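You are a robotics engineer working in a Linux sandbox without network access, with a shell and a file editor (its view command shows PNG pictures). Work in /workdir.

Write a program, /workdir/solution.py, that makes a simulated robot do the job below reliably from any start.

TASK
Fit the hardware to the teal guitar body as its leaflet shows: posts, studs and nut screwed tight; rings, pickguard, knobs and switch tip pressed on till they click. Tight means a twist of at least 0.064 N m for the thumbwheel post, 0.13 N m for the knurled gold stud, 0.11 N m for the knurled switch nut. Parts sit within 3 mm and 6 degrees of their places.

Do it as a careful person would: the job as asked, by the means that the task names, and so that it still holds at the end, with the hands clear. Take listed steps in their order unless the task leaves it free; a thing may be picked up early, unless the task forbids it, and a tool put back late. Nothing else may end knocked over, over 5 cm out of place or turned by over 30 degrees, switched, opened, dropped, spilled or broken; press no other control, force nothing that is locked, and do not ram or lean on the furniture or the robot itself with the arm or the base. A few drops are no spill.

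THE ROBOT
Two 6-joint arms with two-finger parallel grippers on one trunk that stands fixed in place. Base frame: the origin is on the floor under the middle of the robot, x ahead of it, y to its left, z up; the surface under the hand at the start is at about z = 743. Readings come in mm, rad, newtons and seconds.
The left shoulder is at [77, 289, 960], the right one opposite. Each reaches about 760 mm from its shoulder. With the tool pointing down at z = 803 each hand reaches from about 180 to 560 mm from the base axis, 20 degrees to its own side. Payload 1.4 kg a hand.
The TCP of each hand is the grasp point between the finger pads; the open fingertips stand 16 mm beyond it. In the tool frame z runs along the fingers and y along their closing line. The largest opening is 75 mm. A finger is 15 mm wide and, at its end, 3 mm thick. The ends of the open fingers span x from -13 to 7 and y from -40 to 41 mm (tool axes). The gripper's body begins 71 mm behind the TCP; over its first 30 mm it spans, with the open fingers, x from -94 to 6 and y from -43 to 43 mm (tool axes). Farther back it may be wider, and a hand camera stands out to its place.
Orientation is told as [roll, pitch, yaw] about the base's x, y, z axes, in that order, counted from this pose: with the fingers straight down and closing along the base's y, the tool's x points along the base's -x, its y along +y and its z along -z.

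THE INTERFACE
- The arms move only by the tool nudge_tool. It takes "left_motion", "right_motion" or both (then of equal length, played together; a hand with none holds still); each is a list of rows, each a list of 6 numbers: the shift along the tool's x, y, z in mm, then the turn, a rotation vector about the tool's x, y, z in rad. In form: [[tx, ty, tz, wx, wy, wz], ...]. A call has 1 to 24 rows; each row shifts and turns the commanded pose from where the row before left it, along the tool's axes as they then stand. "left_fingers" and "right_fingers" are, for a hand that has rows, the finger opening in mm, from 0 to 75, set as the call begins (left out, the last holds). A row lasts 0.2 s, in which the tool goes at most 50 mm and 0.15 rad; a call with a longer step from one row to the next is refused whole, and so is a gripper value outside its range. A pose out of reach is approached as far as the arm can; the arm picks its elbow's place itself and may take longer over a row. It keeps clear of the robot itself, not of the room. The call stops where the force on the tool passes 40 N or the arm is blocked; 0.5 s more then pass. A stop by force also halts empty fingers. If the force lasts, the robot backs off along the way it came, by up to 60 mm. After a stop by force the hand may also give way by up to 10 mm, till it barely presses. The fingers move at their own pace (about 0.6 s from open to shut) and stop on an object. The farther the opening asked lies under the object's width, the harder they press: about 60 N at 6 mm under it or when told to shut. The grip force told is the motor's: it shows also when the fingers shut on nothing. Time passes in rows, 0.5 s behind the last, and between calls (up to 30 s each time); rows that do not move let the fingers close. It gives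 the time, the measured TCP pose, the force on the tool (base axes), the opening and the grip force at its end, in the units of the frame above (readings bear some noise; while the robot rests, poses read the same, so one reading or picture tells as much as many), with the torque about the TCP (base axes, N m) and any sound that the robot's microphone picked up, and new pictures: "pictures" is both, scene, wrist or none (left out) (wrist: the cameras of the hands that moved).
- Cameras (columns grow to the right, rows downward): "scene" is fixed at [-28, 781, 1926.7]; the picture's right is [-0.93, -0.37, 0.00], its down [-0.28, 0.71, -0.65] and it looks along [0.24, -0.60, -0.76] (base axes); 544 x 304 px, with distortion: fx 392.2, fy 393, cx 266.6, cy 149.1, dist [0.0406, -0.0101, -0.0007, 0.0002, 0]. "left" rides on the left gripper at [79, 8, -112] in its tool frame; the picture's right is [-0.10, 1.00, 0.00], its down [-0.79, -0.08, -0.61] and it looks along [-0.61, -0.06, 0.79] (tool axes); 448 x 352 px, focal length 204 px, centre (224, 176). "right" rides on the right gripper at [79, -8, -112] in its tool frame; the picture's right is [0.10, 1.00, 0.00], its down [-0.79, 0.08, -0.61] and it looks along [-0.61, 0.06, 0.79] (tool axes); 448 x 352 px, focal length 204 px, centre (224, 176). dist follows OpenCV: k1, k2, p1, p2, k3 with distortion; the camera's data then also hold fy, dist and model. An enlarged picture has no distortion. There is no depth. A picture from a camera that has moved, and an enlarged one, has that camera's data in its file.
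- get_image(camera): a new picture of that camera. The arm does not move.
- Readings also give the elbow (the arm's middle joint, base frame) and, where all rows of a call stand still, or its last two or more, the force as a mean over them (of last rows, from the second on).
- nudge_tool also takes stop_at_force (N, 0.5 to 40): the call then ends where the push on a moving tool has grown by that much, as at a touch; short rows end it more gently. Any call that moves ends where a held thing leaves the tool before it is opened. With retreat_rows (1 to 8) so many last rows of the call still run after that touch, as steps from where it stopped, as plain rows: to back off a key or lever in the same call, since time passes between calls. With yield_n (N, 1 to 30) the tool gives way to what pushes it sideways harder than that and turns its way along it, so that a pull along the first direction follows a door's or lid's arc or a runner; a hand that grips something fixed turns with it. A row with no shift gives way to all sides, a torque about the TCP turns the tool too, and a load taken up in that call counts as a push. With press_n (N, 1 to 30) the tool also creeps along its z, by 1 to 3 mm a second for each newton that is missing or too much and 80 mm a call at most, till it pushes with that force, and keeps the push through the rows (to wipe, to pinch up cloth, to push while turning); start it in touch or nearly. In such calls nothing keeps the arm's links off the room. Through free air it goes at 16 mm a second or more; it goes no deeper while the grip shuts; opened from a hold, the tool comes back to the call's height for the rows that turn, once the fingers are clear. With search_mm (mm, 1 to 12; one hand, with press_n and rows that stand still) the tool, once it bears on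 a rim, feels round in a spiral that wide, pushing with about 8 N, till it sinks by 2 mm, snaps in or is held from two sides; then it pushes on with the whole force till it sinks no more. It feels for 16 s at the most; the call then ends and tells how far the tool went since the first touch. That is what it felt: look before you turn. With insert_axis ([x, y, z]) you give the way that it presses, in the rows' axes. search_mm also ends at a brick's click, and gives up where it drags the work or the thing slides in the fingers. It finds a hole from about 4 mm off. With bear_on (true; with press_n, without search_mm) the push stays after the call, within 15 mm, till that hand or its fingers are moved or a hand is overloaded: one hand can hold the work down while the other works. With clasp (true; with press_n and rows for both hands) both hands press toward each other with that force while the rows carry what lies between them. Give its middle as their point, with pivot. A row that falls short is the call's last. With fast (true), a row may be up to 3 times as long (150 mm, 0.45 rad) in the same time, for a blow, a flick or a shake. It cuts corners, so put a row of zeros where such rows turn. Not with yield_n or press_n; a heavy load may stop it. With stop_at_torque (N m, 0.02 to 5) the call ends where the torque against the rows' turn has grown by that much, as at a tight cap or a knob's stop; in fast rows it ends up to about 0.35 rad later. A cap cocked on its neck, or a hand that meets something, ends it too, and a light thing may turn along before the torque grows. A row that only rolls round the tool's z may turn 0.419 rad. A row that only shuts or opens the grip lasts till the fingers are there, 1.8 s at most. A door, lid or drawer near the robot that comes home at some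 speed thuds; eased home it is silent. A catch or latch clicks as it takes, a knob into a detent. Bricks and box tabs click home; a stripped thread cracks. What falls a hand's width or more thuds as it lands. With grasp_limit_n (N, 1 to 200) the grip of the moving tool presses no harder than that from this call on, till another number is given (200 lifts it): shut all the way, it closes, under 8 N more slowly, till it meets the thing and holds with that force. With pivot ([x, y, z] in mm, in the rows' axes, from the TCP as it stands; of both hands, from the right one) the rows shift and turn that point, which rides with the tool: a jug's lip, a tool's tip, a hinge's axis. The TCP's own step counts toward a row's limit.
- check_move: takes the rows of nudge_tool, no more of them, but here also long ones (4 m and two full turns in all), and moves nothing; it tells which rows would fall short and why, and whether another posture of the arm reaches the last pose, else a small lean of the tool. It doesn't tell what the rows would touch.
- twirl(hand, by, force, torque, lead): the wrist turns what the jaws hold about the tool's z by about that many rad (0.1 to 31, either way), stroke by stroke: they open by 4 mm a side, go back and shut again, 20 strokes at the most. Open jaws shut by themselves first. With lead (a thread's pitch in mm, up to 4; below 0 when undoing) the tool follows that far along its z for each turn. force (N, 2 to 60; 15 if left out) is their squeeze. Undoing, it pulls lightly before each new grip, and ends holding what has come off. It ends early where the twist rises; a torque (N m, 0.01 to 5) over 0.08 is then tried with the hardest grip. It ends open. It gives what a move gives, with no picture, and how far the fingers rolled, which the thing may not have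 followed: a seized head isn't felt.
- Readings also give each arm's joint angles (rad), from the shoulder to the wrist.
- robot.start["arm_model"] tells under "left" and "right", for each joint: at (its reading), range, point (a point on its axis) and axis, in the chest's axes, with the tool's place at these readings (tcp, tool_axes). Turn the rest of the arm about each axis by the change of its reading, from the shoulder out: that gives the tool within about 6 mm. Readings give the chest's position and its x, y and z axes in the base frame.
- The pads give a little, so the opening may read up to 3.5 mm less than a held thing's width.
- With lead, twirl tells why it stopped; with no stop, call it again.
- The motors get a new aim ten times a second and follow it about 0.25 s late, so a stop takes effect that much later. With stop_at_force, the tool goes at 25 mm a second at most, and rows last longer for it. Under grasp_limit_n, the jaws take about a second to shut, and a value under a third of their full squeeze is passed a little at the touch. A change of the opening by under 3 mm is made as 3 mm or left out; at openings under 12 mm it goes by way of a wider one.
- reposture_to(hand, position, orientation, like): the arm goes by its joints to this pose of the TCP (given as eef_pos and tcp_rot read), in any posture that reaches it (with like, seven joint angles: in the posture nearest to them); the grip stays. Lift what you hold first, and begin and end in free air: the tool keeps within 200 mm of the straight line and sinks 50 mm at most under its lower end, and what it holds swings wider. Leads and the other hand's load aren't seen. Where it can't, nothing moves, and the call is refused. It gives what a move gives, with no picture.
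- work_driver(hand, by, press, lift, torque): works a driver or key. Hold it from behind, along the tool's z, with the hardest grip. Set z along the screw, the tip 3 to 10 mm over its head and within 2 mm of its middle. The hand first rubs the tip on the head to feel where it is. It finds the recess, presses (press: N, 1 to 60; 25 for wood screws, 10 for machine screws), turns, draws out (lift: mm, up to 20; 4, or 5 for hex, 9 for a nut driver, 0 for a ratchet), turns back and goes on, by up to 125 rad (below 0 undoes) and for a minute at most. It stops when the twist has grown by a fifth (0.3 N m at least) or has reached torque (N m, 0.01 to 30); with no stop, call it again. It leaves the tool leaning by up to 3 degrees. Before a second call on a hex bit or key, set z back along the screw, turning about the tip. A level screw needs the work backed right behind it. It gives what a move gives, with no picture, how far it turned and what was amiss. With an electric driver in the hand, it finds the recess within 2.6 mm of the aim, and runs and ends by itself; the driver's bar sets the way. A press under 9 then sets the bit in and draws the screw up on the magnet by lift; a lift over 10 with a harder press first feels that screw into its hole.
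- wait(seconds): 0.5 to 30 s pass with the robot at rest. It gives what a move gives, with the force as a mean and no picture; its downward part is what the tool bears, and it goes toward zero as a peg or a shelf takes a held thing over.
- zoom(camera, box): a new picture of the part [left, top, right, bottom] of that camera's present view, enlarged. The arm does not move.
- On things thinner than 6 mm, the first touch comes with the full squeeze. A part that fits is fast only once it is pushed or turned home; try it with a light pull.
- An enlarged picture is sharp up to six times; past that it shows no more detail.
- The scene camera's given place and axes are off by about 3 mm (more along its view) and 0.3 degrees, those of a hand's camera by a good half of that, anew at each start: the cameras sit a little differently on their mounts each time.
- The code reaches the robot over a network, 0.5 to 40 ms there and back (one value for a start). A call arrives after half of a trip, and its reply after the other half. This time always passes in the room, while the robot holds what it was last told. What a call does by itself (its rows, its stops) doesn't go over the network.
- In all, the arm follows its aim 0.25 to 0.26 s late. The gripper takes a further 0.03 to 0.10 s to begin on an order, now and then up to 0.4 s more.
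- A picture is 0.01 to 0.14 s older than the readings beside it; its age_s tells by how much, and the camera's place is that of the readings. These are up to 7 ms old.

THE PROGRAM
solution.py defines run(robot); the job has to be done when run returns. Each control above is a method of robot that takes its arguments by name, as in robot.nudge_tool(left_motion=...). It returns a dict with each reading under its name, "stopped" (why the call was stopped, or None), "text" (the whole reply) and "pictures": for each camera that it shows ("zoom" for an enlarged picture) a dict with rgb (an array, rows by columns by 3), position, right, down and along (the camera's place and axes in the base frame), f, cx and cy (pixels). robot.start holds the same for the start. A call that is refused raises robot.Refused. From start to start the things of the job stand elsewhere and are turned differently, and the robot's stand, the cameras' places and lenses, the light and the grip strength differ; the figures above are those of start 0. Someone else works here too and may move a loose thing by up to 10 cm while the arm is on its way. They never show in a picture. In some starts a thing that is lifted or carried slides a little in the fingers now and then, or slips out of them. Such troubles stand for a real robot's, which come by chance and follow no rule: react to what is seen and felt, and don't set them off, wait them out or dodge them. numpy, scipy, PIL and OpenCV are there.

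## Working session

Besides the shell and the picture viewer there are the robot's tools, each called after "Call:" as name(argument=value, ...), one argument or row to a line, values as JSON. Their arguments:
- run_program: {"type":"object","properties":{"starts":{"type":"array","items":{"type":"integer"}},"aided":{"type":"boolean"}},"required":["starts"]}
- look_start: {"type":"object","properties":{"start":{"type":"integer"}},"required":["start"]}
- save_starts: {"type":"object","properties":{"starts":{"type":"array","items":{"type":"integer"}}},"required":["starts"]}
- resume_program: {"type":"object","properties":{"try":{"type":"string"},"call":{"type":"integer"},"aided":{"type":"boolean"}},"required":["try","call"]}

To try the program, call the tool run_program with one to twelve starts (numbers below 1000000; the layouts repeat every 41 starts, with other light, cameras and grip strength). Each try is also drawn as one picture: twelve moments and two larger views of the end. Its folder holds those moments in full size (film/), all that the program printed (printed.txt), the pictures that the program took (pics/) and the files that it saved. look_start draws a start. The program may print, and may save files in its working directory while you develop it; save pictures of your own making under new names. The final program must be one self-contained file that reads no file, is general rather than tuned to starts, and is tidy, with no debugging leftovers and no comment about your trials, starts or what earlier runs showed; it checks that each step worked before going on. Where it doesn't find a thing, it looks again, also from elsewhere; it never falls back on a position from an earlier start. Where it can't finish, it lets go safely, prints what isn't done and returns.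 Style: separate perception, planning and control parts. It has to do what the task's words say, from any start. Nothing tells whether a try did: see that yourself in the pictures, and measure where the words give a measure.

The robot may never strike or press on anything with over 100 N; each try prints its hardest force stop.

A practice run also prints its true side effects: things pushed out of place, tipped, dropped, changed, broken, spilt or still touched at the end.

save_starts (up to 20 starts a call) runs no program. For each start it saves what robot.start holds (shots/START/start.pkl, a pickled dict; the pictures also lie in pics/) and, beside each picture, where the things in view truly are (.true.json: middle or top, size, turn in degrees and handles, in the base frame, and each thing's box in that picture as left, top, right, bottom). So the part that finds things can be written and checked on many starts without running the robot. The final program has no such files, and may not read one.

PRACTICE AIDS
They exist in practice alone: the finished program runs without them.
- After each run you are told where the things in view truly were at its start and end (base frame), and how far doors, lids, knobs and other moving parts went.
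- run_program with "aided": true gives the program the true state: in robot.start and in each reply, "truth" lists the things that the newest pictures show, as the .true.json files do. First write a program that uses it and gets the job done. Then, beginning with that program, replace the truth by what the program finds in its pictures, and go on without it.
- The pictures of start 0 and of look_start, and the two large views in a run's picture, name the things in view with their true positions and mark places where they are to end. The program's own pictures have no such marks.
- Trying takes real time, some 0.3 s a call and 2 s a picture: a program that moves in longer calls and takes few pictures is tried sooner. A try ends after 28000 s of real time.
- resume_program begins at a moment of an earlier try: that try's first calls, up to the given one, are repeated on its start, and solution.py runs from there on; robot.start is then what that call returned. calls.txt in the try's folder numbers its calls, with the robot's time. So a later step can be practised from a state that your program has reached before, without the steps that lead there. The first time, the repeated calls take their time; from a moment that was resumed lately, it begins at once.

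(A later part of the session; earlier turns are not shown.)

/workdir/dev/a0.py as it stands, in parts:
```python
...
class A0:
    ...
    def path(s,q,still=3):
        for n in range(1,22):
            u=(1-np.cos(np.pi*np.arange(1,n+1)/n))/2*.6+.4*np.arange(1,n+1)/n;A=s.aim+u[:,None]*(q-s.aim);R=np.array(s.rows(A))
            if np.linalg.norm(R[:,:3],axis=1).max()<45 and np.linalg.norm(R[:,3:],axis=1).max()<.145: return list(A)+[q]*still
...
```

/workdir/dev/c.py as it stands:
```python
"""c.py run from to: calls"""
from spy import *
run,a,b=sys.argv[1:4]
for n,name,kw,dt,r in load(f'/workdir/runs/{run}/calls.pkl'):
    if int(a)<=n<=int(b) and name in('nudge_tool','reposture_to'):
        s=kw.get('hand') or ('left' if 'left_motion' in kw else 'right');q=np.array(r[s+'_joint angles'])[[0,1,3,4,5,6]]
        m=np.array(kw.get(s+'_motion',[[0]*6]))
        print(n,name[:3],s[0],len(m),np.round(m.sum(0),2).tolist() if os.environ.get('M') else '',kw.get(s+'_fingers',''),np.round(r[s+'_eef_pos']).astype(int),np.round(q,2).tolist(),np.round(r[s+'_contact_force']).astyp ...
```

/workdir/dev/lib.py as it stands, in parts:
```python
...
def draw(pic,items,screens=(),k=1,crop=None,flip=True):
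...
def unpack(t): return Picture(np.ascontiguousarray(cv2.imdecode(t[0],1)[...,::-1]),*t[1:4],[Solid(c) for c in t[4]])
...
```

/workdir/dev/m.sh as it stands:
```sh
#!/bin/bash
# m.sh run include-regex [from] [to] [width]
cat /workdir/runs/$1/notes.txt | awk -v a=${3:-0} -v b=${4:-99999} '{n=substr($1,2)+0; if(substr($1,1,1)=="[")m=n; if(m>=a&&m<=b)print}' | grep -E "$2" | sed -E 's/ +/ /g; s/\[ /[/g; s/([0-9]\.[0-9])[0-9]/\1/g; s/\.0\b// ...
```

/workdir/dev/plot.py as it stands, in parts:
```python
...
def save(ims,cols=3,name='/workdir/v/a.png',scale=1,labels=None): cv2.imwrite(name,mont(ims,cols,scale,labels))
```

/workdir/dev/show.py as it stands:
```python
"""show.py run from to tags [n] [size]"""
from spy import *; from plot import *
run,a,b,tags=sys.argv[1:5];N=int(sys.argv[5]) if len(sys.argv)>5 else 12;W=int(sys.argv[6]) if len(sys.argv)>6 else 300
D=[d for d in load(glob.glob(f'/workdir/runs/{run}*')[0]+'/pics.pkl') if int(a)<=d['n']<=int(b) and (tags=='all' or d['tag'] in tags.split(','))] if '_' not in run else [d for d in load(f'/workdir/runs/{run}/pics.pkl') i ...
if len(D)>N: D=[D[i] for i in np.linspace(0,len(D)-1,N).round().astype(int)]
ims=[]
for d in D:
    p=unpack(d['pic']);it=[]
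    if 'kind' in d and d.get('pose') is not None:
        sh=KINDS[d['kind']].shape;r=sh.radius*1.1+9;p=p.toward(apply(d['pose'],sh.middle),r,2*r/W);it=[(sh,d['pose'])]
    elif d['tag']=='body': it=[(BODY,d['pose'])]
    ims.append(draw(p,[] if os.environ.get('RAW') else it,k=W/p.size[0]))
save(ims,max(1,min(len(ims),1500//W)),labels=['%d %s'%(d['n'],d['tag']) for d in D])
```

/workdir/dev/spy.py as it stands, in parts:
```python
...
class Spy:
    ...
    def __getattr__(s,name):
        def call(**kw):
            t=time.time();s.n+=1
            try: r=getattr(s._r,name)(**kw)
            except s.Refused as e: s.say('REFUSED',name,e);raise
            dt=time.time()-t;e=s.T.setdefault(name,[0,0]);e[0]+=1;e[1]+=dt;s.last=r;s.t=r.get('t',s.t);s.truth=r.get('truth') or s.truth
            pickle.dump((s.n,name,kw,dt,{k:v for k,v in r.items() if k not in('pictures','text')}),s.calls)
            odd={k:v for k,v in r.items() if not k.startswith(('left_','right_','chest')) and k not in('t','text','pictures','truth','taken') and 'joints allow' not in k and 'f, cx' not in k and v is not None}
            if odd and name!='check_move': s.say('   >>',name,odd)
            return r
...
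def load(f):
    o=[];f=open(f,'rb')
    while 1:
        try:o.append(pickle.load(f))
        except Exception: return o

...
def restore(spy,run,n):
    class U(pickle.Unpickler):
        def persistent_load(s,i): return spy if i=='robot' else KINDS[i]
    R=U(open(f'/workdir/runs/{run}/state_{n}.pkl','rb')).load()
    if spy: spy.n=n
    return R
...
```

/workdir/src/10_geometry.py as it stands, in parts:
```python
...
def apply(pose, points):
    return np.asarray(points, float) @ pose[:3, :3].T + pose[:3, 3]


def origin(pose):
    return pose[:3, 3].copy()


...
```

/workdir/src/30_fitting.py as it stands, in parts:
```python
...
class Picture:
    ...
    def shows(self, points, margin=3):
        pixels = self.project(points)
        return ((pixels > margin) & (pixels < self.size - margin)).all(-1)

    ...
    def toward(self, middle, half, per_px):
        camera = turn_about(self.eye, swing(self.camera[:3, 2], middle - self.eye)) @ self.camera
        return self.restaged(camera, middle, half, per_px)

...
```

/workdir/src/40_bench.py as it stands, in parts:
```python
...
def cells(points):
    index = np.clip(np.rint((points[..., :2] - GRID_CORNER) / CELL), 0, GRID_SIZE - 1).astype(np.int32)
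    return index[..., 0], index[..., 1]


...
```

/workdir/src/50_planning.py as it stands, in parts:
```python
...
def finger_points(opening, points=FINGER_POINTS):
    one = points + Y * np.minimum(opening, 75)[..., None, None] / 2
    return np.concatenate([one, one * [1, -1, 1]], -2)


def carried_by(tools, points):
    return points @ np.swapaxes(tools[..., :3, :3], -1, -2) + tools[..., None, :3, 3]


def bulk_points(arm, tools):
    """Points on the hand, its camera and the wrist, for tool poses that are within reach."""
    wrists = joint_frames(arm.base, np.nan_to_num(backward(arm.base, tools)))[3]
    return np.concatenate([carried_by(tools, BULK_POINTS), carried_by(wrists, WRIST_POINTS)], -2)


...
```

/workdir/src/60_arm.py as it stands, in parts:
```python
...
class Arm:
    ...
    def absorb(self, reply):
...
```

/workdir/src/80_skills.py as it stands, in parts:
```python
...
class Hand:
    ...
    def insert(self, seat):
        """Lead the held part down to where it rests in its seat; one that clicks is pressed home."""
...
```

```bash
cd /workdir && python - <<'EOF'
import sys; sys.path.insert(0,'dev')
from spy import *
C={c[0]:c for c in load('runs/029_start4/calls.pkl')}
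for n in (274,279,280): print(n,np.array(C[n][2]['left_motion']).round(3).tolist(),C[n][4]['t'],C[n][4]['left_tcp_rot'])
print(C[278][4]['t'],C[278][4]['left_tcp_rot'],{k:v for k,v in C[279][4].items() if not k.startswith(('left_','right_','chest','truth'))})
EOF
grep -c "out of reach" runs/029*/notes.txt; dev/m.sh 029_start2 '=====|closed|TROUB| take|assigned.*(nut|tip)' 0 480 130 | head -50
```

```text
274 [[0.0, -0.0, 0.0, -0.0, -0.0, 0.0], [4.598, 11.3, 16.257, -0.082, 0.026, -0.282], [-0.273, -0.611, 0.025, -0.051, -0.001, -0.25], [-0.254, -0.562, 0.02, -0.051, -0.001, -0.25], [-0.261, -0.502, 0.022, -0.051, -0.001, -0.25], [0.0, 0.0, 0.0, -0.0, -0.0, -0.0]] 298.4 [0.008, -0.18, 0.566]
279 [[0.0, 0.0, 0.0, -0.0, 0.0, -0.0], [4.913, 11.127, 16.2, -0.084, 0.026, -0.297], [-0.271, -0.603, 0.022, -0.05, -0.001, -0.245], [-0.254, -0.558, 0.017, -0.05, -0.001, -0.245], [-0.261, -0.504, 0.018, -0.05, -0.001, -0.245], [0.0, -0.0, 0.0, -0.0, -0.0, 0.0]] 304.9 [-0.002, -0.175, -0.424]
280 [[-0.92, 0.158, -0.989, 0.001, -0.003, 0.001], [-0.921, 0.159, -0.989, 0.001, -0.003, 0.001], [-0.921, 0.161, -0.989, 0.001, -0.003, 0.001]] 306.1 [-0.014, -0.18, -0.438]
303.6 [-0.015, -0.168, -0.438] {'stopped': None, 't': 304.9, 'left hand out of reach, approached as far as the arm can': "row 1 (row 1: the arm can't take that pose from this posture; short by 0.0 mm and 0.052 rad)", "left joints allow a turn about the tool's z of": [2.269, -1.745]}
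runs/029_start16/notes.txt:0
runs/029_start19/notes.txt:0
runs/029_start2/notes.txt:0
runs/029_start3/notes.txt:0
runs/029_start4/notes.txt:3
runs/029_start9/notes.txt:0
[128 115s] assigned switch nut 0.8 [294.8 116.9 751.7] 0
[128 115s] assigned switch tip 1 [244 276.2 748.6 ] 0
[128 115s] ===== 17 switch plate
[136 154s] take 13.4 [0.6 -1.3 -0.1] [-0.2 -0.5 1.5]
[140 157s] take 0 [0.2 0.6 -1.5] [-0.6 0.7 2.4]
[146 161s] take 0 [0.2 0.9 -1.7] [-2.8 1.3 3.5]
[152 164s] take 0 [0 1.1 -1.7] [-1.8 1.8 3.3]
[153 166s] closed 0 34 [-1.5 0.8 2.7]
[153 166s] TROUBLE the fingers missed the switch plate [('fit_part', 67), ('fetch', 97), ('take', 62), ('check_grip', 53)]
[175 201s] take 7 [0.9 -0.3 0.1] [-0.6 -0.4 0.7]
[182 206s] take 0 [-0.8 0.8 -5.9] [-2.1 2.4 5.6]
[188 210s] take 0 [-0.9 1 -5.9] [-2.8 1.8 5.1]
[194 214s] take 0 [-1 1.1 -5.8] [-1.9 0.2 5.7]
[194 214s] TROUBLE the fingers do not get round the switch plate [('fit_part', 67), ('fetch', 97), ('take', 58), ('straddle', 47)]
[215 234s] take 13.2 [0.3 0 2. ] [-2.8 2.1 1.3]
[218 236s] take 0 [0.8 -0.3 -0.3] [-0.5 0.9 0. ]
[219 238s] closed 44.7 46.1 [0.1 -0.3 -0.1]
[235 261s] take 7 [-0.9 -0.1 0.2] [-0.5 1.1 0.8]
[237 262s] take 0 [0.8 0.1 0.5 ] [-0.3 -0.3 0.5]
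[239 265s] closed 32.1 34 [-2.2 1.3 4.3]
[271 287s] ===== 18 switch nut
[276 294s] take 11.5 [1 0.6 0.1 ] [-0.3 -0.5 1.5]
[281 298s] take 0 [0 1 -0.9] [0.1 -1.3 0.6]
[283 299s] take 0 [0.2 -0.7 0] [-1.3 -1.6 0.2]
[284 300s] closed 0 18.3 [1 1.2 0.5]
[284 300s] TROUBLE the fingers missed the switch nut [('fit_part', 67), ('fetch', 97), ('take', 62), ('check_grip', 53)]
[303 332s] take 11.5 [0.5 -1.2 0] [0.3 0.4 -1.6]
[306 334s] take 0 [0 0.5 -0.6] [0.1 -0.3 0.4]
[307 335s] closed 0 18.3 [1.3 2.1 -0.1]
[307 335s] TROUBLE the fingers missed the switch nut [('fit_part', 67), ('fetch', 97), ('take', 62), ('check_grip', 53)]
[326 367s] take 11.5 [0.8 -0.4 -2.2] [-2.8 -2.1 0. ]
[331 370s] take 0 [-1 0.9 -0.4] [-1.5 -2.1 -0.1]
[332 372s] closed 0 18.3 [0.1 -0.5 0.1]
[332 372s] TROUBLE the fingers missed the switch nut [('fit_part', 67), ('fetch', 97), ('take', 62), ('check_grip', 53)]
[350 403s] take 11.5 [-0.8 0.4 -3.2 ] [0.9 0.1 0. ]
[353 405s] take 0 [0.4 -0.8 -1.1] [-1.4 -0.4 -0.1]
[359 409s] take 0 [-1.2 -1 0.5 ] [-1.2 -2. 0. ]
[361 410s] take 0 [0.3 0.4 0.2] [-0.1 -0.9 -0.8]
[362 411s] closed 0 18.3 [0.6 0.8 -0.2]
[362 411s] TROUBLE the fingers missed the switch nut [('fit_part', 67), ('fetch', 97), ('take', 62), ('check_grip', 53)]
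[381 443s] take 11.5 [-0.8 -0.3 0.6] [0.2 0.2 -0.7]
[385 446s] take 0 [0.3 -1.3 -0.8 ] [0.2 2.5 -0.2]
[387 447s] take 0 [-2.3 0.6 -0.3] [-1.9 -3.3 -0.1]
[390 448s] take 0 [1.4 -0.9 -0.3] [-0.3 0.8 -1.2]
[391 449s] closed 0 18.3 [-1.5 -1.2 0.3 ]
[391 449s] TROUBLE the fingers missed the switch nut [('fit_part', 67), ('fetch', 97), ('take', 62), ('check_grip', 53)]
[409 481s] take 11.5 [-0.5 1.4 -3.1] [2.1 2.1 0.1]
[414 485s] take 0 [0.3 0.1 0.1] [-3. -3.7 0.2]
[415 486s] closed 0 18.3 [-0.3 -0.5 0]
[415 486s] TROUBLE the fingers missed the switch nut [('fit_part', 67), ('fetch', 97), ('take', 62), ('check_grip', 53)]
```

```bash
cd /workdir && for s in 2 3 4 9 16 19; do dev/m.sh 029_start$s 'assigned.*(nut|black knob|plate)|missing' 0 140 130 | tr '\n' ' '; echo; done; RAW=1 python dev/show.py 029_start2 272 307 part 5 300
```

```text
[128 115s] assigned black knob 1 [207.2 90.8 744] 0 [128 115s] assigned black knob 0.9 [529.6 186.5 741.9] 0 [128 115s] assigned switch nut 0.8 [294.8 116.9 751.7] 0 [128 115s] assigned switch plate 1 [396.4 -563.1 744. ] 0.2 [128 115s] missing [] 
[127 111s] assigned black knob 0.8 [405.1 501.7 748] 0 [127 111s] assigned black knob 0.7 [515.1 490.7 746.4] 0 [127 111s] assigned switch nut 0.8 [334 258.9 751.2] 0 [127 111s] assigned switch plate 0.8 [502.3 -433.3 741.6] 0 [127 111s] missing [] 
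[128 114s] assigned black knob 0.9 [363.9 116.4 747] 0 [128 114s] assigned black knob 0.7 [326.2 345.9 746.6] 0 [128 114s] assigned switch plate 0.9 [635.3 -572.9 746.9] 0 [128 114s] assigned switch nut 1 [221.1 258.2 755.9] 0 [128 114s] missing [] 
[129 114s] assigned black knob 0.8 [424.8 106.5 742.8] 0 [129 114s] assigned black knob 0.7 [527.7 326.9 746.6] 0 [129 114s] assigned switch nut 0.9 [303.7 245.4 753.7] 0 [129 114s] assigned switch plate 1 [607.8 -605.8 748.1 ] 0.2 [129 114s] missing [] 
[126 108s] assigned black knob 1 [249.6 315.2 746.6] 0 [126 108s] assigned black knob 0.8 [395.8 447.7 747.9] 0 [126 108s] assigned switch plate 1 [693.1 -281.6 742.3] 0 [126 108s] assigned switch nut 0.8 [369.2 311.7 755.7 ] 0 [126 108s] missing [] 
[128 115s] assigned black knob 1 [252.1 120.1 748] 0 [128 115s] assigned black knob 0.9 [332.7 222.8 747.7] 0 [128 115s] assigned switch plate 0.9 [597 -656.1 746.6] 0 [128 115s] assigned switch nut 0.9 [301.3 125.7 756.6 ] 0 [128 115s] missing [] 
```

View /workdir/v/a.png

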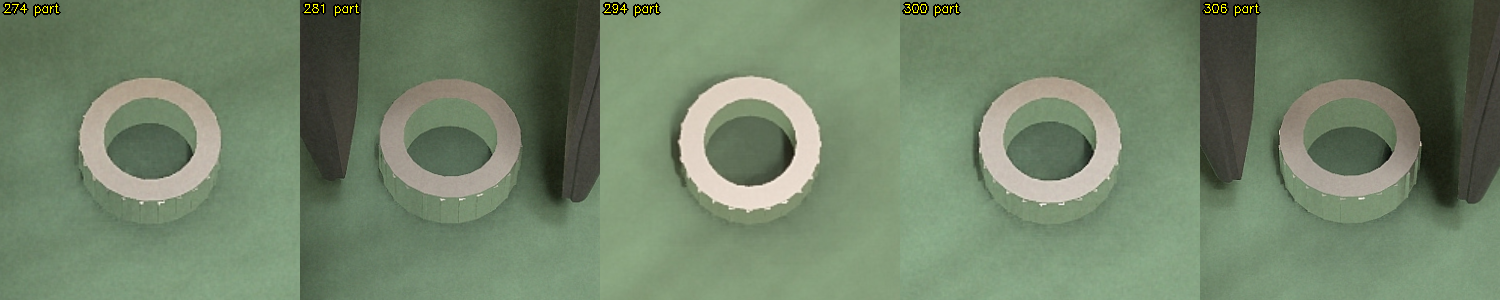

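```bash
cd /workdir && dev/m.sh 029_start2 'plan|part' 271 307 200
```

```text
[271 287s] plan switch nut n 1 total 0.7 pick 0 put 0.7 right tilt 0 0 from [294.8 116.9 751.7] to 0 [456.5 -340.2 785.3] mins [0. 0.] [inf 0.7]
[274 293s] part 18 sup 0.8 hue 1 merit 0.8 moved [1 1 6.7] lean 0 foot 16
[274 293s] plan switch nut n 1 total 0.7 pick 0 put 0.7 right tilt -0 0 from [295.8 117.9 758.5 ] to 0 [456.5 -340.2 785.3] mins [0. 0.] [inf 0.7]
[276 294s] part 5 sup 0.8 hue 1 merit 0.8 moved [0.3 0.1 -0.2] lean 0 foot 15.8
[281 298s] part 5 sup 0.8 hue 1 merit 0.8 moved [-0.2 0.1 -0.4] lean 0 foot 15.3
[283 299s] part 5 sup 0.9 hue 1 merit 0.9 moved [-0.1 -0.4 -0.5] lean 0 foot 14.8
[284 300s] TROUBLE the fingers missed the switch nut [('fit_part', 67), ('fetch', 97), ('take', 62), ('check_grip', 53)]
[294 317s] part 18 sup 0.8 hue 1 merit 0.8 moved [-2.3 -10.4 -5.3] lean 0 foot 9.4
[294 317s] plan switch nut n 1 total 0 pick 0 put 0 right tilt 0 -0 from [293.5 107.2 751.9] to 0 [457.8 -337.8 786.6] mins [0. 0.] [inf 0.]
[300 329s] part 18 sup 0.8 hue 1 merit 0.8 moved [0.8 4.4 6.5] lean 0 foot 16
[300 329s] plan switch nut n 1 total 0 pick 0 put 0 right tilt -0 -0 from [294.3 111.7 758.4] to 0 [457.8 -337.8 786.6] mins [0. 0.] [inf 0.]
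[303 332s] part 5 sup 0.9 hue 0.9 merit 0.9 moved [-0.1 -0.5 -0.8] lean 0 foot 15.2
[306 334s] part 5 sup 0.9 hue 1 merit 0.9 moved [-0.3 -0 -1] lean 0 foot 14.1
[307 335s] TROUBLE the fingers missed the switch nut [('fit_part', 67), ('fetch', 97), ('take', 62), ('check_grip', 53)]
```

```bash
cd /workdir && dev/m.sh 029_start2 '=====|closed|TROUB| at |pressed|part 5|heard' 470 640 130 | head -40; echo; dev/m.sh 029_start19 '=====|closed|TROUB| at |pressed|heard' 0 2000 130 | awk '/19 switch tip/,/= 2 tail/' | tail -12
```

```text
[479 579s] ===== 19 switch tip
[484 589s] part 5 sup 0.8 hue 1 merit 0.8 moved [-0.2 -0.4 -0.6] lean 0 foot -0.9
[488 592s] part 5 sup 0.7 hue 0.9 merit 0.7 moved [-0.2 -0.6 -0.3] lean 0 foot -1.2
[489 593s] closed 9 10.5 [-0.6 -0 0]
[508 620s] part 5 sup 0.8 hue 0.9 merit 0.8 moved [-1.2 -0.3 -0.2] lean 0 foot 7
[512 623s] part 5 sup 0.8 hue 0.7 merit 0.8 moved [-0 0.9 0.8] lean 0 foot 7.8
[513 624s] closed 9 10.5 [-0.1 -0.3 0.2]
[520 633s] at [-0.6 -1.1 23.7 0.4 -0 -0.2] F [-0.7 0.1 0.9] open 9
[523 635s] at [-0.1 -0 15.8 0.1 -0 -0.4] F [0.3 0.3 0.4] open 9
[526 636s] at [0.4 -0.4 14.3 0.2 0.5 1.6] F [-3.9 -0.8 0.3] open 9
[529 637s] at [-0.4 0.2 10 0.5 0.7 1.6] F [-0.1 -0.2 1.9] open 9
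[532 639s] at [0.2 0.7 6.9 -0.2 0.2 0.1] F [-0.9 0.9 5.7] open 9
[533 641s] pressed 4 [1.2 0.4 5.3] [] [-0.1 1.3 5.2 -0.1 0.2 0.2]
[536 642s] at [0.3 0.7 5.5 -0.3 0.1 0.2] F [0.7 0.8 1.3] open 9
[537 645s] pressed 7 [-0.1 0.5 8.1] [] [0.2 1.3 4.4 -0.1 0.1 0.2]
[540 646s] at [0.2 0.7 5.1 -0.3 0 0.2] F [2.6 0.6 1.9] open 9
[541 649s] pressed 10 [-0.1 0.4 11.4 ] [] [-0 1.4 3 -0.1 0 0.2]
[544 650s] at [0.2 0.7 4.1 -0.2 -0 0.2] F [1.5 0.8 0.7] open 9
[544 650s] TROUBLE the switch tip sticks on its way down [('fit_part', 70), ('insert', 181)]
[569 691s] part 5 sup 0.7 hue 1 merit 0.7 moved [0.2 0.2 -0.4] lean 0 foot 45.4
[572 693s] part 5 sup 0.8 hue 1 merit 0.8 moved [-0.2 0.1 -0.9] lean 0 foot 44.5
[578 697s] part 5 sup 0.8 hue 1 merit 0.8 moved [-0.3 0.3 -0.3 ] lean 0 foot 44.2
[582 699s] part 5 sup 0.8 hue 1 merit 0.8 moved [0.2 -0.1 -0] lean 0 foot 44.1
[583 700s] closed 9.2 10.5 [-1 0.1 -0]
[590 711s] at [-0.1 1.2 24.6 0.5 0.1 -0.1] F [0. -0.4 0. ] open 9.2
[593 712s] at [-1.8 0.1 14.6 0 0.3 -0] F [-1.1 0.3 0.3] open 9.2
[597 714s] at [1 0.9 14.8 -0.2 0.4 3.9 ] F [-2.6 -0.1 -0.8] open 9.2
[600 715s] at [-0.7 0.7 9.3 -0.4 1 3.9 ] F [-0.9 -0.8 1. ] open 9.2
[603 717s] at [-0.6 0.8 5.5 0 0 0.3] F [0.9 1.5 5.1] open 9.2
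[604 719s] pressed 4 [-0.1 -0.2 4.9] [] [-1.3 1.6 5 0.2 0.2 0]
[607 721s] at [-0.6 0.8 5.2 0 0 0] F [-0.4 -0.1 -1.7] open 9.2
[608 723s] pressed 7 [0.5 0.1 7.5] [] [-0.5 1.2 4.2 0.1 0.1 0]
[611 724s] at [-0.7 0.8 4.6 0 0 0.1] F [-1.3 0.6 0.5] open 9.2
[612 727s] pressed 10 [-1.1 -0.5 10.4] [] [-1.2 1.1 3.3 0.1 0.2 0]
[615 728s] at [-0.7 0.9 4.2 -0 0.1 0.1] F [-2.3 0.8 -0.1] open 9.2
[615 728s] TROUBLE the switch tip sticks on its way down [('fit_part', 70), ('insert', 181)]
[639 763s] part 5 sup 0.7 hue 1 merit 0.7 moved [0.1 -0 -0.7] lean 0 foot 45.3

[882 1056s] >> nudge_tool {'stops so far': '6, the hardest at 40 N'}
[882 1056s] pressed 7 [1.8 -0.3 7.6] [] [-1.7 1.4 3.9 -0. 0 -0]
[883 1057s] >> nudge_tool {'stops so far': '6, the hardest at 40 N'}
[885 1057s] at [-1.6 0.7 3.6 -0.2 0.1 -0] F [-0.8 0.4 1.2] open 9
[886 1059s] >> nudge_tool {'heard': 'snap', 'stops so far': '6, the hardest at 40 N'}
[886 1059s] pressed 16 [0.1 -0.2 14.7] ['snap'] [-0.9 3.1 -4.3 0.7 -0.1 -0]
[887 1061s] >> nudge_tool {'stops so far': '6, the hardest at 40 N'}
[889 1061s] at [-1.6 0.8 -2.1 0.2 0 -0] F [-3.8 0.9 -0.9] open 9
[890 1062s] >> nudge_tool {'stops so far': '6, the hardest at 40 N'}
[891 1064s] >> nudge_tool {'stops so far': '6, the hardest at 40 N'}
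[893 1064s] at [0.9 -0.3 2.4 0.4 -0.4 0.2] F [0. -0.1 -0.7] open 25.9
[893 1064s] ===== 2 tailpiece
```

```bash
cd /workdir && dev/m.sh 029_start16 '=====|closed|TROUB| take|part 5|plan' 0 2000 150 | awk '/12 pickg/,0' | head -24; dev/m.sh 029_start16 '=====' ; dev/m.sh 029_start9 'closed|TROUB| take|plan' 129 190 150
```

```text
[458 388s] ===== 12 pickguard
[458 388s] plan pickguard n 1 total 0.1 pick 0 put 0 right tilt -0 0 from [554.6 -391.2 757.6] to 0 [355.5 -95.9 790.7] mins [inf 0] [0.7 0]
[462 395s] plan pickguard n 1 total 0.1 pick 0 put 0 right tilt -0 0 from [553.1 -388.1 756] to 0 [355.5 -95.9 790.7] mins [inf 0] [0.7 0]
[464 397s] part 5 sup 0.9 hue 0.9 merit 0.9 moved [-0.7 0 -0.7] lean 0 foot 12.4
[464 397s] take 11.9 [-2. -0.3 -1.8] [0.7 -0.3 1.9]
[471 402s] part 5 sup 0.9 hue 0.9 merit 0.9 moved [-0.5 -0.4 -1.2 ] lean 0 foot 11.2
[471 402s] take 0 [-1.9 -0.6 -3.4] [-0.5 0.1 4. ]
[477 406s] part 5 sup 0.9 hue 0.9 merit 0.9 moved [0 0.3 -0] lean 0 foot 11.2
[477 406s] take 0 [-1.8 -0.7 -3.9] [-1.7 1.1 4.3]
[483 409s] part 5 sup 0.9 hue 0.9 merit 0.9 moved [0.2 0 0.4] lean 0 foot 11.7
[483 409s] take 0 [-1.8 -0.5 -3.9] [-2.8 1.2 3.4]
[483 409s] TROUBLE the fingers do not get round the pickguard [('fit_part', 67), ('fetch', 97), ('take', 58), ('straddle', 47)]
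[491 423s] plan pickguard n 1 total 0.1 pick 0 put 0 right tilt -0 0 from [553 -389.9 755.8 ] to 0 [357.6 -96.6 794.1] mins [inf 0] [0.8 0]
[494 429s] plan pickguard n 1 total 0.1 pick 0 put 0 right tilt -0 0 from [552.8 -388.3 755] to 0 [357.6 -96.6 794.1] mins [inf 0] [0.8 0]
[498 432s] part 5 sup 0.9 hue 0.9 merit 0.9 moved [0 -0.1 0.7] lean 0 foot 12.9
[498 432s] take 11.9 [-0.4 -0 0.3] [4.6 -0.3 -1.9]
[505 437s] part 5 sup 0.9 hue 0.9 merit 0.9 moved [-1.2 -0 -1.4] lean 0 foot 11.4
[505 437s] take 0 [-4.1 0.2 -4] [-0.1 0.9 0.9]
[511 441s] part 5 sup 0.9 hue 0.9 merit 0.9 moved [-0.1 0 0.1] lean 0 foot 11.5
[511 441s] take 0 [-4 0.3 -4.2] [-4.2 1.4 3.1]
[517 445s] part 5 sup 0.9 hue 0.9 merit 0.9 moved [-0.1 -0.3 0.1] lean 0 foot 11.6
[517 445s] take 0 [-4 0.3 -4.3] [1.2 -0.1 4.1]
[517 445s] TROUBLE the fingers do not get round the pickguard [('fit_part', 67), ('fetch', 97), ('take', 58), ('straddle', 47)]
[525 459s] plan pickguard n 1 total 0.1 pick 0 put 0 right tilt -0 0 from [553.7 -389.5 756.5] to 0 [357 -96.9 793.7] mins [inf 0] [0.8 0]
[126 108s] ===== 6 black humbucker
[200 208s] ===== 7 silver humbucker
[249 245s] ===== 8 cream humbucker
[315 306s] ===== 9 pickup ring
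[458 388s] ===== 12 pickguard
[129 114s] plan pickguard n 37 total 10.2 pick 6.5 put 3.6 right tilt -0.4 -0.4 from [568.9 -538.3 757.7] to 0 [387.4 -265.8 791.8] mins [inf 3] [13.2
[132 149s] plan pickguard n 37 total 15.8 pick 7.6 put 8.1 right tilt -0.6 -0.6 from [575.6 -538 757.8] to 0 [387.4 -265.8 791.8] mins [inf 3.2] [13.2
[139 155s] take 11.9 [1.6 3.7 3. ] [-3.6 -2. -0.4]
[145 159s] take 11.9 [-2.6 3.7 1.5] [4.3 -1.9 -0.7]
[151 163s] take 11.9 [-0.6 4.3 0.1] [0.8 -3. -1.2]
[158 168s] take 0 [-2.1 5.5 -1.8] [4.3 -2.9 -0.7]
[164 171s] take 0 [-1.8 5.5 -3.9] [-2.5 -1.9 -1. ]
[170 175s] take 0 [-1.1 5.9 -2.8] [3.5 -3.4 -0.6]
[170 175s] TROUBLE the fingers do not get round the pickguard [('fit_part', 67), ('fetch', 97), ('take', 58), ('straddle', 47)]
[178 189s] plan pickguard n 37 total 9 pick 6.6 put 2.3 right tilt -0.3 -0.3 from [568.8 -537.7 757.3] to 0 [390.1 -265.2 789.4] mins [inf 3] [13.3 0]
[182 196s] plan pickguard n 37 total inf pick inf put inf left tilt -3.1 3.1 from [576.2 -538.4 757.7] to 0 [390.1 -265.2 789.4] mins [inf 3.2] [13.3 
```

```bash
cd /workdir && python - <<'EOF'
import sys; sys.path.insert(0,'dev')
from spy import *; from plot import *
ims=[];L=[]
for run,ns in (('029_start16',(462,483,491)),('029_start9',(132,170))):
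    D=[d for d in load(f'runs/{run}/pics.pkl') if d['n'] in ns and d['tag']=='part']
    for d in D:
        p=unpack(d['pic']);ims.append(draw(p,[(PICKGUARD.shape,d['pose'])],k=500/p.size[0]));L.append(run+' %d'%d['n'])
save(ims,3,labels=L)
EOF
python dev/c.py 029_start9 133 145 | cut -c1-150; dev/m.sh 029_start16 'closed|TROUB| take' 520 700 110 | tail -14
```

```text
133 nud r 6  48.9 [ 592 -518  778] [-0.16, 1.46, 0.46, 1.11, 2.19, -1.69] [ 4 -1 -1] 49.0 []
134 nud r 1   [ 595 -515  791] [-0.15, 1.44, 0.44, 1.13, 2.18, -1.68] [ 2 -1  0] 49.0 []
135 nud r 1   [ 591 -516  780] [-0.16, 1.47, 0.44, 1.14, 2.18, -1.7] [ 4 -2  5] 49.0 []
136 nud r 1   [ 598 -519  800] [-0.16, 1.43, 0.44, 1.12, 2.18, -1.69] [-4  1  1] 49.0 []
137 nud r 1   [ 594 -519  787] [-0.16, 1.45, 0.44, 1.12, 2.18, -1.69] [2 0 2] 49.0 []
138 nud r 1   [ 590 -518  781] [-0.16, 1.44, 0.48, 1.1, 2.19, -1.69] [-4 -2  0] 49.0 []
140 nud r 1   [ 589 -517  782] [-0.15, 1.43, 0.52, 1.08, 2.21, -1.68] [ 6 -2 -1] 49.0 []
141 nud r 1   [ 589 -517  782] [-0.15, 1.42, 0.55, 1.06, 2.21, -1.69] [ 7 -2 -3] 49.0 []
142 nud r 1   [ 594 -517  790] [-0.15, 1.4, 0.54, 1.06, 2.2, -1.68] [ 4 -3 -1] 49.0 []
143 nud r 1   [ 592 -517  788] [-0.15, 1.4, 0.55, 1.05, 2.21, -1.68] [-3 -2  0] 49.0 []
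144 nud r 1   [ 592 -516  783] [-0.15, 1.4, 0.58, 1.03, 2.2, -1.7] [ 4 -2 -1] 49.0 []
[631 571s] take 11.9 [-1.2 0. -0.2] [3.9 0. -1.5]
[638 576s] take 0 [1.7 0.3 0.4] [-0.5 0.1 0.5]
[644 580s] take 0 [1.7 0.1 0.3] [-2.8 -0.2 -0.6]
[650 584s] take 0 [1.7 0.1 0.1] [-1.6 -0.4 -0.5]
[651 585s] closed 44 38.9 [-4.2 -0 -0.1]
[651 585s] TROUBLE the fingers missed the pickguard [('fit_part', 67), ('fetch', 97), ('take', 62), ('check_gr
[667 609s] take 11.9 [-0.2 1 -1] [1.9 -0.6 0.5]
[670 611s] take 0 [-0.2 0.7 -0.2] [-0.8 0.8 -0.1]
[671 612s] closed 44 38.9 [0.3 -0 -0]
[671 612s] TROUBLE the fingers missed the pickguard [('fit_part', 67), ('fetch', 97), ('take', 62), ('check_gr
[686 634s] take 11.9 [-1.2 0.5 0.5] [2.6 0.3 -0.1]
[688 636s] take 0 [-0.1 0.3 -0.9 ] [-1.1 0.4 0.9]
[689 637s] closed 44 38.9 [-4.3 -0.3 1.3]
[689 637s] TROUBLE the fingers missed the pickguard [('fit_part', 67), ('fetch', 97), ('take', 62), ('check_gr
```

View /workdir/v/a.png

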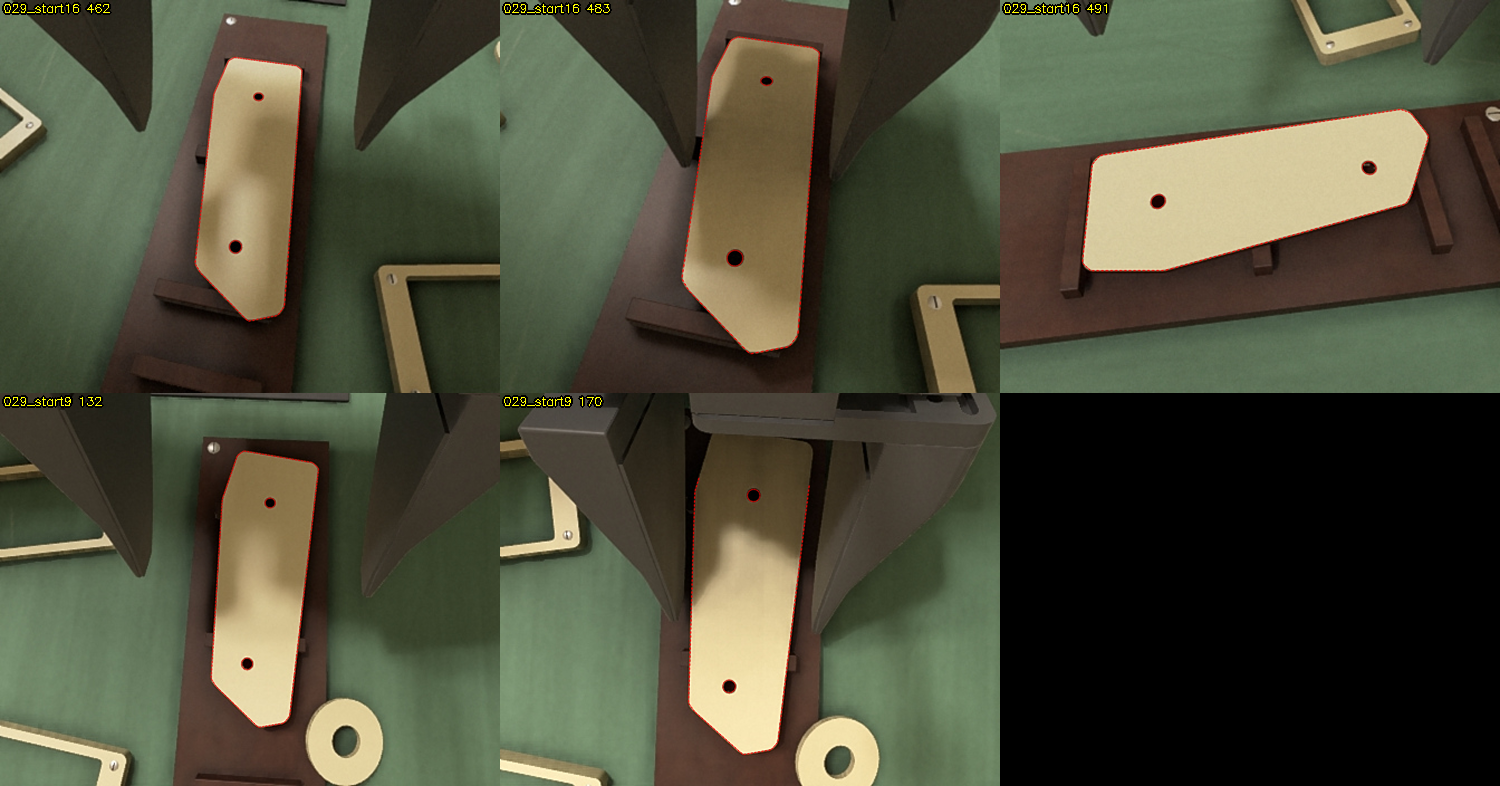

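```bash
cd /workdir && for s in 2 9; do dev/m.sh 029_start$s '=====|TROUB| at |pressed|heard' 0 2000 110 | awk '/19 switch tip/,/= 12 pick/' | grep -A4 heard; done; python dev/show.py 029_start2 523 544 grip 6 250;  dev/m.sh 029_start2 'grip|body' 523 544 130
```

```text
[744 861s] >> nudge_tool {'heard': 'snap'}
[744 861s] pressed 16 [-0 0.2 14.8] ['snap'] [-1.7 -0.9 -1.9 -0.1 0.1 0]
[747 862s] at [-0.7 -0 -0.9 0.1 -0.4 0.1 ] F [0.5 0.6 2.4] open 9.2
[751 865s] at [-0.7 -0 -0.5 0.1 0.5 -0.1 ] F [0. -0.4 -1.4] open 26.2
[751 865s] ===== 12 pickguard
[1003 1205s] >> nudge_tool {'heard': 'snap'}
[1003 1205s] pressed 16 [-1.1 -0 14.6] ['snap'] [-1.9 1.2 -4.9 0.5 0 0]
[1006 1206s] at [-1.7 0.8 -2.1 0.3 0 0.1 ] F [-4.7 0.9 -0.1] open 9
[1010 1209s] at [0.1 -0.1 0.8 -0.4 -0.3 0.1] F [-0.8 -0.3 -1. ] open 26
[523 635s] body sup 0.8 moved [-0.5 0.2 -0] [-0.6 0 -0] sd [0 0 0]
[525 636s] grip sup 0.7 change [-0 0 -0 -0 0 -0. ] y [-1.5 0 11.8]
[526 636s] body sup 0.8 moved [-0.1 0 -0.4] [-0.5 -0 0] sd [0 0 0.1 ]
[528 637s] grip sup 0.7 change [-0 -0 0 -0 -0 -0. ] y [-1.5 0 11.7]
[529 637s] body sup 0.9 moved [0 -0.1 0.5 ] [-0.6 0 0] sd [0 0 0]
[531 639s] grip sup 0.6 change [0 0 -0 0 -0 0. ] y [-1.5 0 11.7]
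[532 639s] body sup 0.8 moved [0.3 -0.2 -0.4] [-0.6 0 -0] sd [0 0 0]
[535 642s] grip sup 0.7 change [0 0 -0 -0 -0 -0. ] y [-1.5 0 11.8]
[536 642s] body sup 0.8 moved [-0.4 0 -0.1 ] [-0.6 0.1 -0] sd [0 0 0]
[539 646s] grip sup 0.7 change [-0. -0 0 -0 -0 -0. ] y [-1.5 0 11.8]
[540 646s] body sup 0.9 moved [0 0.4 -0] [-0.5 0.1 0] sd [0 0 0]
[543 650s] grip sup 0.7 change [0. -0 0 0. -0 0. ] y [-1.5 0 11.8]
[544 650s] body sup 0.9 moved [-0 0. -0.1] [-0.6 0.1 0] sd [0 0 0]
```

```bash
cd /workdir && sed -i "s/and 'f, cx' not in k/and 'f, cx' not in k and 'stops so far' not in k/" dev/spy.py; dev/m.sh 029_start19 'plan|closed|TROUB| take|drag|assigned' 128 260 190 | grep -v '^\[128.*assigned' | head -30;  dev/m.sh 029_start2 'plan|assigned.*(ring|plate)|part' 128 180 190
```

```text
[128 115s] plan switch plate n 73 total 13.2 pick 6.3 put 2.4 right tilt 0.8 0.7 from [597 -656.1 746.6] to 29 [462. -574. 742.1] mins [inf 6.3] [inf 0.]
[132 150s] plan switch plate n 73 total 17.1 pick 8.5 put 4.1 right tilt 0.7 0.7 from [596 -657.5 745.7] to 29 [462. -574. 742.1] mins [inf 8.5] [inf 0.]
[135 154s] take 7 [-2.8 0.5 0.2] [-3.3 1.2 1.3]
[138 156s] take 7 [0.1 0 1.1] [0.4 -0.8 -1.8]
[145 161s] take 0 [-0.5 0.5 -0.8 ] [1.3 -0.5 -0.4]
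[147 163s] closed 0 34 [-0.9 0.8 2.2]
[147 163s] TROUBLE the fingers missed the switch plate [('fit_part', 67), ('fetch', 97), ('take', 62), ('check_grip', 53)]
[163 177s] assigned switch plate 0.9 [635.2 -669.3 746.9] 0
[163 177s] drag switch plate 8.3 [-65.4 -8.5 0. ] tilt 0.8 side -0.5 [23.8 3.1 2.6]
[167 186s] drag switch plate 8.2 [-65.4 -8.6 0. ] tilt 0.9 side -0.5 [29.7 3.7 3.1]
[186 205s] assigned switch plate 0.9 [582.1 -682.6 748] 0
[186 205s] drag switch plate 10.6 [-25.9 -1.7 0. ] tilt 0.8 side -0.5 [29.9 2.2 2.5]
[190 213s] drag switch plate 10.6 [-25.9 -1.7 0. ] tilt 0.9 side -0.5 [29.9 2.3 3.1]
[192 221s] TROUBLE the right arm: stopped in row 14 (right hand): the force on the tool passed its limit at 40 N (the readings are from after the stop); the commanded pose is now the measure
[209 236s] assigned switch plate 0.8 [582.5 -683.2 747.5] 0
[209 236s] drag switch plate 10.6 [-25.9 -1.7 0. ] tilt 0.8 side -0.5 [29.9 1.8 2.5]
[213 244s] drag switch plate 10.6 [-25.9 -1.5 0. ] tilt 0.9 side -0.5 [29.9 1.9 3.1]
[215 251s] TROUBLE the right arm: stopped in row 12 (right hand): the force on the tool passed its limit at 40 N (the readings are from after the stop); the commanded pose is now the measure
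[232 266s] assigned switch plate 0.7 [582.7 -683.1 748.3] 0
[232 266s] drag switch plate 10.3 [-44.1 12.8 0. ] tilt 0.9 side -0.5 [20.1 -6 2.6]
[234 273s] TROUBLE the right arm: stopped in row 10 (right hand): the force on the tool passed its limit at 40 N (the readings are from after the stop); the commanded pose is now the measure
[251 288s] assigned switch plate 0.7 [582.3 -683.2 747.8] 0
[251 288s] drag switch plate 10.6 [-25.9 -1.7 0. ] tilt 0.8 side -0.5 [29.9 1.9 2.5]
[253 297s] TROUBLE the right arm: stopped in row 11 (right hand): the force on the tool passed its limit at 40 N (the readings are from after the stop); the commanded pose is now the measure
[128 115s] assigned pickup ring 0.9 [385.1 -551.3 744.5] 0
[128 115s] assigned pickup ring 1 [381 -666 746.3 ] 0
[128 115s] assigned pickup ring 1 [611.8 -467.6 743.5] 0
[128 115s] assigned switch plate 1 [396.4 -563.1 744. ] 0.2
[128 115s] plan switch plate n 1 total 4.8 pick 1.9 put 2.9 right tilt 0.2 0.3 from [396.4 -563.1 744. ] to 0 [457.7 -337.6 784.1] mins [inf 1.9] [inf 0.]
[131 149s] part 18 sup 0.9 hue 1 merit 0.9 moved [1.3 1.3 3.3] lean 0.2 foot 6.8
[131 149s] plan switch plate n 1 total 1 pick 0.6 put 0.4 right tilt -0 0.1 from [397.8 -561.8 747.3] to 0 [457.7 -337.6 784.1] mins [inf 0.1] [inf 0.]
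[134 152s] part 18 sup 0.9 hue 1 merit 0.9 moved [0.5 -0.1 0.8] lean 0.2 foot 7.6
[134 152s] plan switch plate n 1 total 0.6 pick 0.2 put 0.4 right tilt -0.1 0.1 from [398.3 -561.9 748.2] to 0 [457.7 -337.6 784.1] mins [inf 0.1] [inf 0.]
[136 154s] part 5 sup 0.9 hue 1 merit 0.9 moved [-0 0.1 0.2] lean 0.2 foot 7.8
[140 157s] part 5 sup 0.9 hue 1 merit 0.9 moved [-0.1 0.2 -0.9] lean 0.2 foot 6.9
[146 161s] part 5 sup 0.9 hue 1 merit 0.9 moved [0.6 0 0.2] lean 0.2 foot 7.1
[152 164s] part 5 sup 0.9 hue 1 merit 0.9 moved [0.2 0.1 -0.1] lean 0.2 foot 6.9
[153 166s] TROUBLE the fingers missed the switch plate [('fit_part', 67), ('fetch', 97), ('take', 62), ('check_grip', 53)]
[161 179s] part 18 sup 0.9 hue 1 merit 0.9 moved [-4.7 6.5 -4] lean 0 foot 2.8
[161 179s] plan switch plate n 1 total 3.8 pick 3.7 put 0.1 right tilt 0 0 from [394.3 -554.9 743.4] to 0 [457.7 -337.9 783.4] mins [inf 3.7] [inf 0.]
[164 184s] part 18 sup 0.8 hue 1 merit 0.8 moved [0 1.2 -0.8] lean 0 foot 2
[164 184s] plan switch plate n 1 total 4.2 pick 3.8 put 0.4 right tilt 0.1 0.1 from [394.3 -553.6 742.6] to 0 [457.7 -337.9 783.4] mins [inf 3.8] [inf 0.]
[168 191s] part 18 sup 0.9 hue 1 merit 0.9 moved [-0.7 -0.8 0] lean 0 foot 2
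[168 191s] plan switch plate n 1 total 4.2 pick 3.8 put 0.4 right tilt 0.1 0.1 from [393.6 -554.4 742.7] to 0 [457.7 -337.9 783.4] mins [inf 2.6] [inf 0.]
[172 199s] part 18 sup 0.9 hue 1 merit 0.9 moved [1.1 0.9 -0.1] lean 0 foot 1.9
[175 201s] part 5 sup 0.8 hue 1 merit 0.8 moved [-0.5 0.3 0.1 ] lean 0 foot 2
```

```bash
cd /workdir && python dev/c.py 029_start19 186 194 | cut -c1-150; python - <<'EOF'
import sys; sys.path.insert(0,'dev')
from spy import *; from plot import *
F=restore(None,'029_start19',128);b=F.bench;arm=F.robot.right
C={c[0]:c for c in load('runs/029_start19/calls.pkl')}
for x in (400,500,560,600,650,700):
    col=b.ground[cells(np.array([x,0.]))[0]];ys=GRID[0,:,1];print(x,'tall up to y',ys[(col>1000)&(ys<-400)].max())
for n in (192,215,234,253):
    arm.absorb(C[n][4]);t=arm.tool;print(n,arm.force,'tool',origin(t),'bulk miny',bulk_points(arm,t)[bulk_points(arm,t)[:,1].argmin()],'fingers',carried_by(t,finger_points(arm.opening))[:,1].min(),arm.opening)
D=[d for d in load('runs/029_start19/pics.pkl') if d['n'] in (145,186,190)]
save([draw(unpack(d['pic']),[],k=380/unpack(d['pic']).size[1]) for d in D],3,labels=[str(d['n']) for d in D])
EOF
```

```text
187 nud r 13  75.0 [ 443 -514  864] [-0.48, 0.59, 1.52, 0.73, 1.59, -0.26] [-2  2  1] 75.1 []
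188 nud r 13  75.0 [ 605 -664  799] [-0.53, 1.13, 1.06, 0.08, 1.64, -0.74] [-6  6  4] 74.7 []
189 rep r 1   [ 605 -664  798] [-0.53, 1.13, 1.06, 0.08, 1.64, -0.74] [-5  7  4] 74.7 []
191 nud r 16   [ 362 -493  896] [-0.55, 0.42, 1.64, 0.96, 1.57, -0.13] [-2  2 -1] 75.1 []
192 nud r 16   [ 596 -660  796] [-0.52, 1.12, 1.08, 0.1, 1.68, -0.74] [1 0 1] 75.1 []
193 nud r 3  75.0 [ 598 -661  798] [-0.52, 1.12, 1.08, 0.09, 1.68, -0.74] [-2  1  0] 75.1 []
194 nud r 7   [ 601 -662  843] [-0.52, 1.04, 1.08, 0.15, 1.67, -0.73] [-1  0 -1] 75.1 []
400 tall up to y -702.0
500 tall up to y -682.0
560 tall up to y -702.0
600 tall up to y -700.0
650 tall up to y -702.0
700 tall up to y -700.0
192 [0.8 0.2 0.7] tool [ 590.8  -659.54  795.61] bulk miny [ 551.23 -675.31  852.9 ] fingers -701.4889570917506 75.1
215 [0.4 1.  0.7] tool [ 580.22 -658.9   802.55] bulk miny [ 539.02 -677.92  857.66] fingers -701.3784599070505 75.1
234 [ 2.  -0.9  0.1] tool [ 576.97 -660.47  800.17] bulk miny [ 535.62 -676.68  856.06] fingers -702.5390362458523 75.1
253 [0.8 0.  0. ] tool [ 593.19 -661.27  804.34] bulk miny [ 552.77 -678.42  860.63] fingers -703.3101417206508 75.1
```

```bash
cd /workdir && dev/m.sh 029_start3 '=====|plan|closed|TROUB|down|drag|assigned thumb|grip|part 1' 0 2000 175 | awk '/assigned thumb/&&NR<4{print} /= 1 thumb/,/= 13/' | head -32
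```

```text
[127 111s] assigned thumbwheel post 0.9 [431.1 306.2 755.2] 0
[127 111s] assigned thumbwheel post 0.5 [345.1 250.9 760.7] 0.3
[347 418s] ===== 1 thumbwheel post
[347 418s] plan thumbwheel post n 446 total inf pick inf put inf left tilt -1 -3.1 from [434.8 366.9 748.3] to 0 [428.8 71.6 777.3] mins [0. inf] [0. 0.7]
[347 418s] drag thumbwheel post -3.7 [-64.9 -11.6 0. ] tilt 1.7 side 0.9 [6.9 -4.8 -7.8]
[351 431s] part 18 sup 0.7 hue 0.6 merit 0.6 moved [1.5 -1.1 -1.2] lean 2 foot 13.1
[351 431s] drag thumbwheel post -3.7 [-65 -11.3 0. ] tilt 1.7 side 0.9 [6.7 -4.1 -8]
[472 544s] TROUBLE a thumbwheel post is nowhere to be seen [('fit_part', 67), ('fetch', 94), ('look_for', 141)]
[635 697s] assigned thumbwheel post 0.5 [344.9 251.1 761] 0.3
[635 697s] plan thumbwheel post n 1 total 0.3 pick 0.2 put 0 left tilt -0.2 0 from [344.9 251.1 761] to 0 [431.3 73.1 776.1] mins [0. 3.8] [0. 0.7]
[638 731s] part 18 sup 0.4 hue 0.4 merit 0.3 moved [-6.1 1.5 -8.9] lean 0.3 foot -2.8
[638 731s] TROUBLE the thumbwheel post is not where it was [('fit_part', 67), ('fetch', 91), ('approach', 111), ('approach', 31), ('sight_part', 15)]
[646 743s] part 18 sup 0.3 hue 0 merit 0.2 moved [-7.9 1.2 -1.9 ] lean 0.2 foot 3.9
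[839 919s] TROUBLE a thumbwheel post is nowhere to be seen [('fit_part', 63), ('look_for', 141)]
[1002 1072s] TROUBLE a thumbwheel post is nowhere to be seen [('fit_part', 63), ('look_for', 141)]
[1164 1223s] TROUBLE a thumbwheel post is nowhere to be seen [('fit_part', 63), ('look_for', 141)]
[1326 1373s] TROUBLE a thumbwheel post is nowhere to be seen [('fit_part', 63), ('look_for', 141)]
[1488 1523s] TROUBLE a thumbwheel post is nowhere to be seen [('fit_part', 63), ('look_for', 141)]
[1650 1673s] TROUBLE a thumbwheel post is nowhere to be seen [('fit_part', 63), ('look_for', 141)]
[1734 1754s] ===== 13 black knob
```

```bash
cd /workdir && python - <<'EOF'
import sys; sys.path.insert(0,'dev')
from spy import *; from plot import *
D=load('runs/029_start3/pics.pkl')
d=[d for d in D if d['n']==351][0];pose=d['pose'];m=apply(pose,POST.shape.middle)
ims=[];L=[]
p=unpack(d['pic']).toward(m,28,56/250);ims+=[draw(p,[]),draw(p,[(POST.shape,pose)])];L+=['351','351']
for e in D:
    if e['tag']=='survey' and e['n']<128 and e['side']=='left':
        p=unpack(e['pic'])
        for q in (m,np.array([345,251,755.])):
            if p.shows(q[None])[0]: ims.append(draw(p.toward(q,28,56/250),[]));L.append(str(e['n']))
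save(ims,6,labels=L)
EOF
```

```text
(no output)
```

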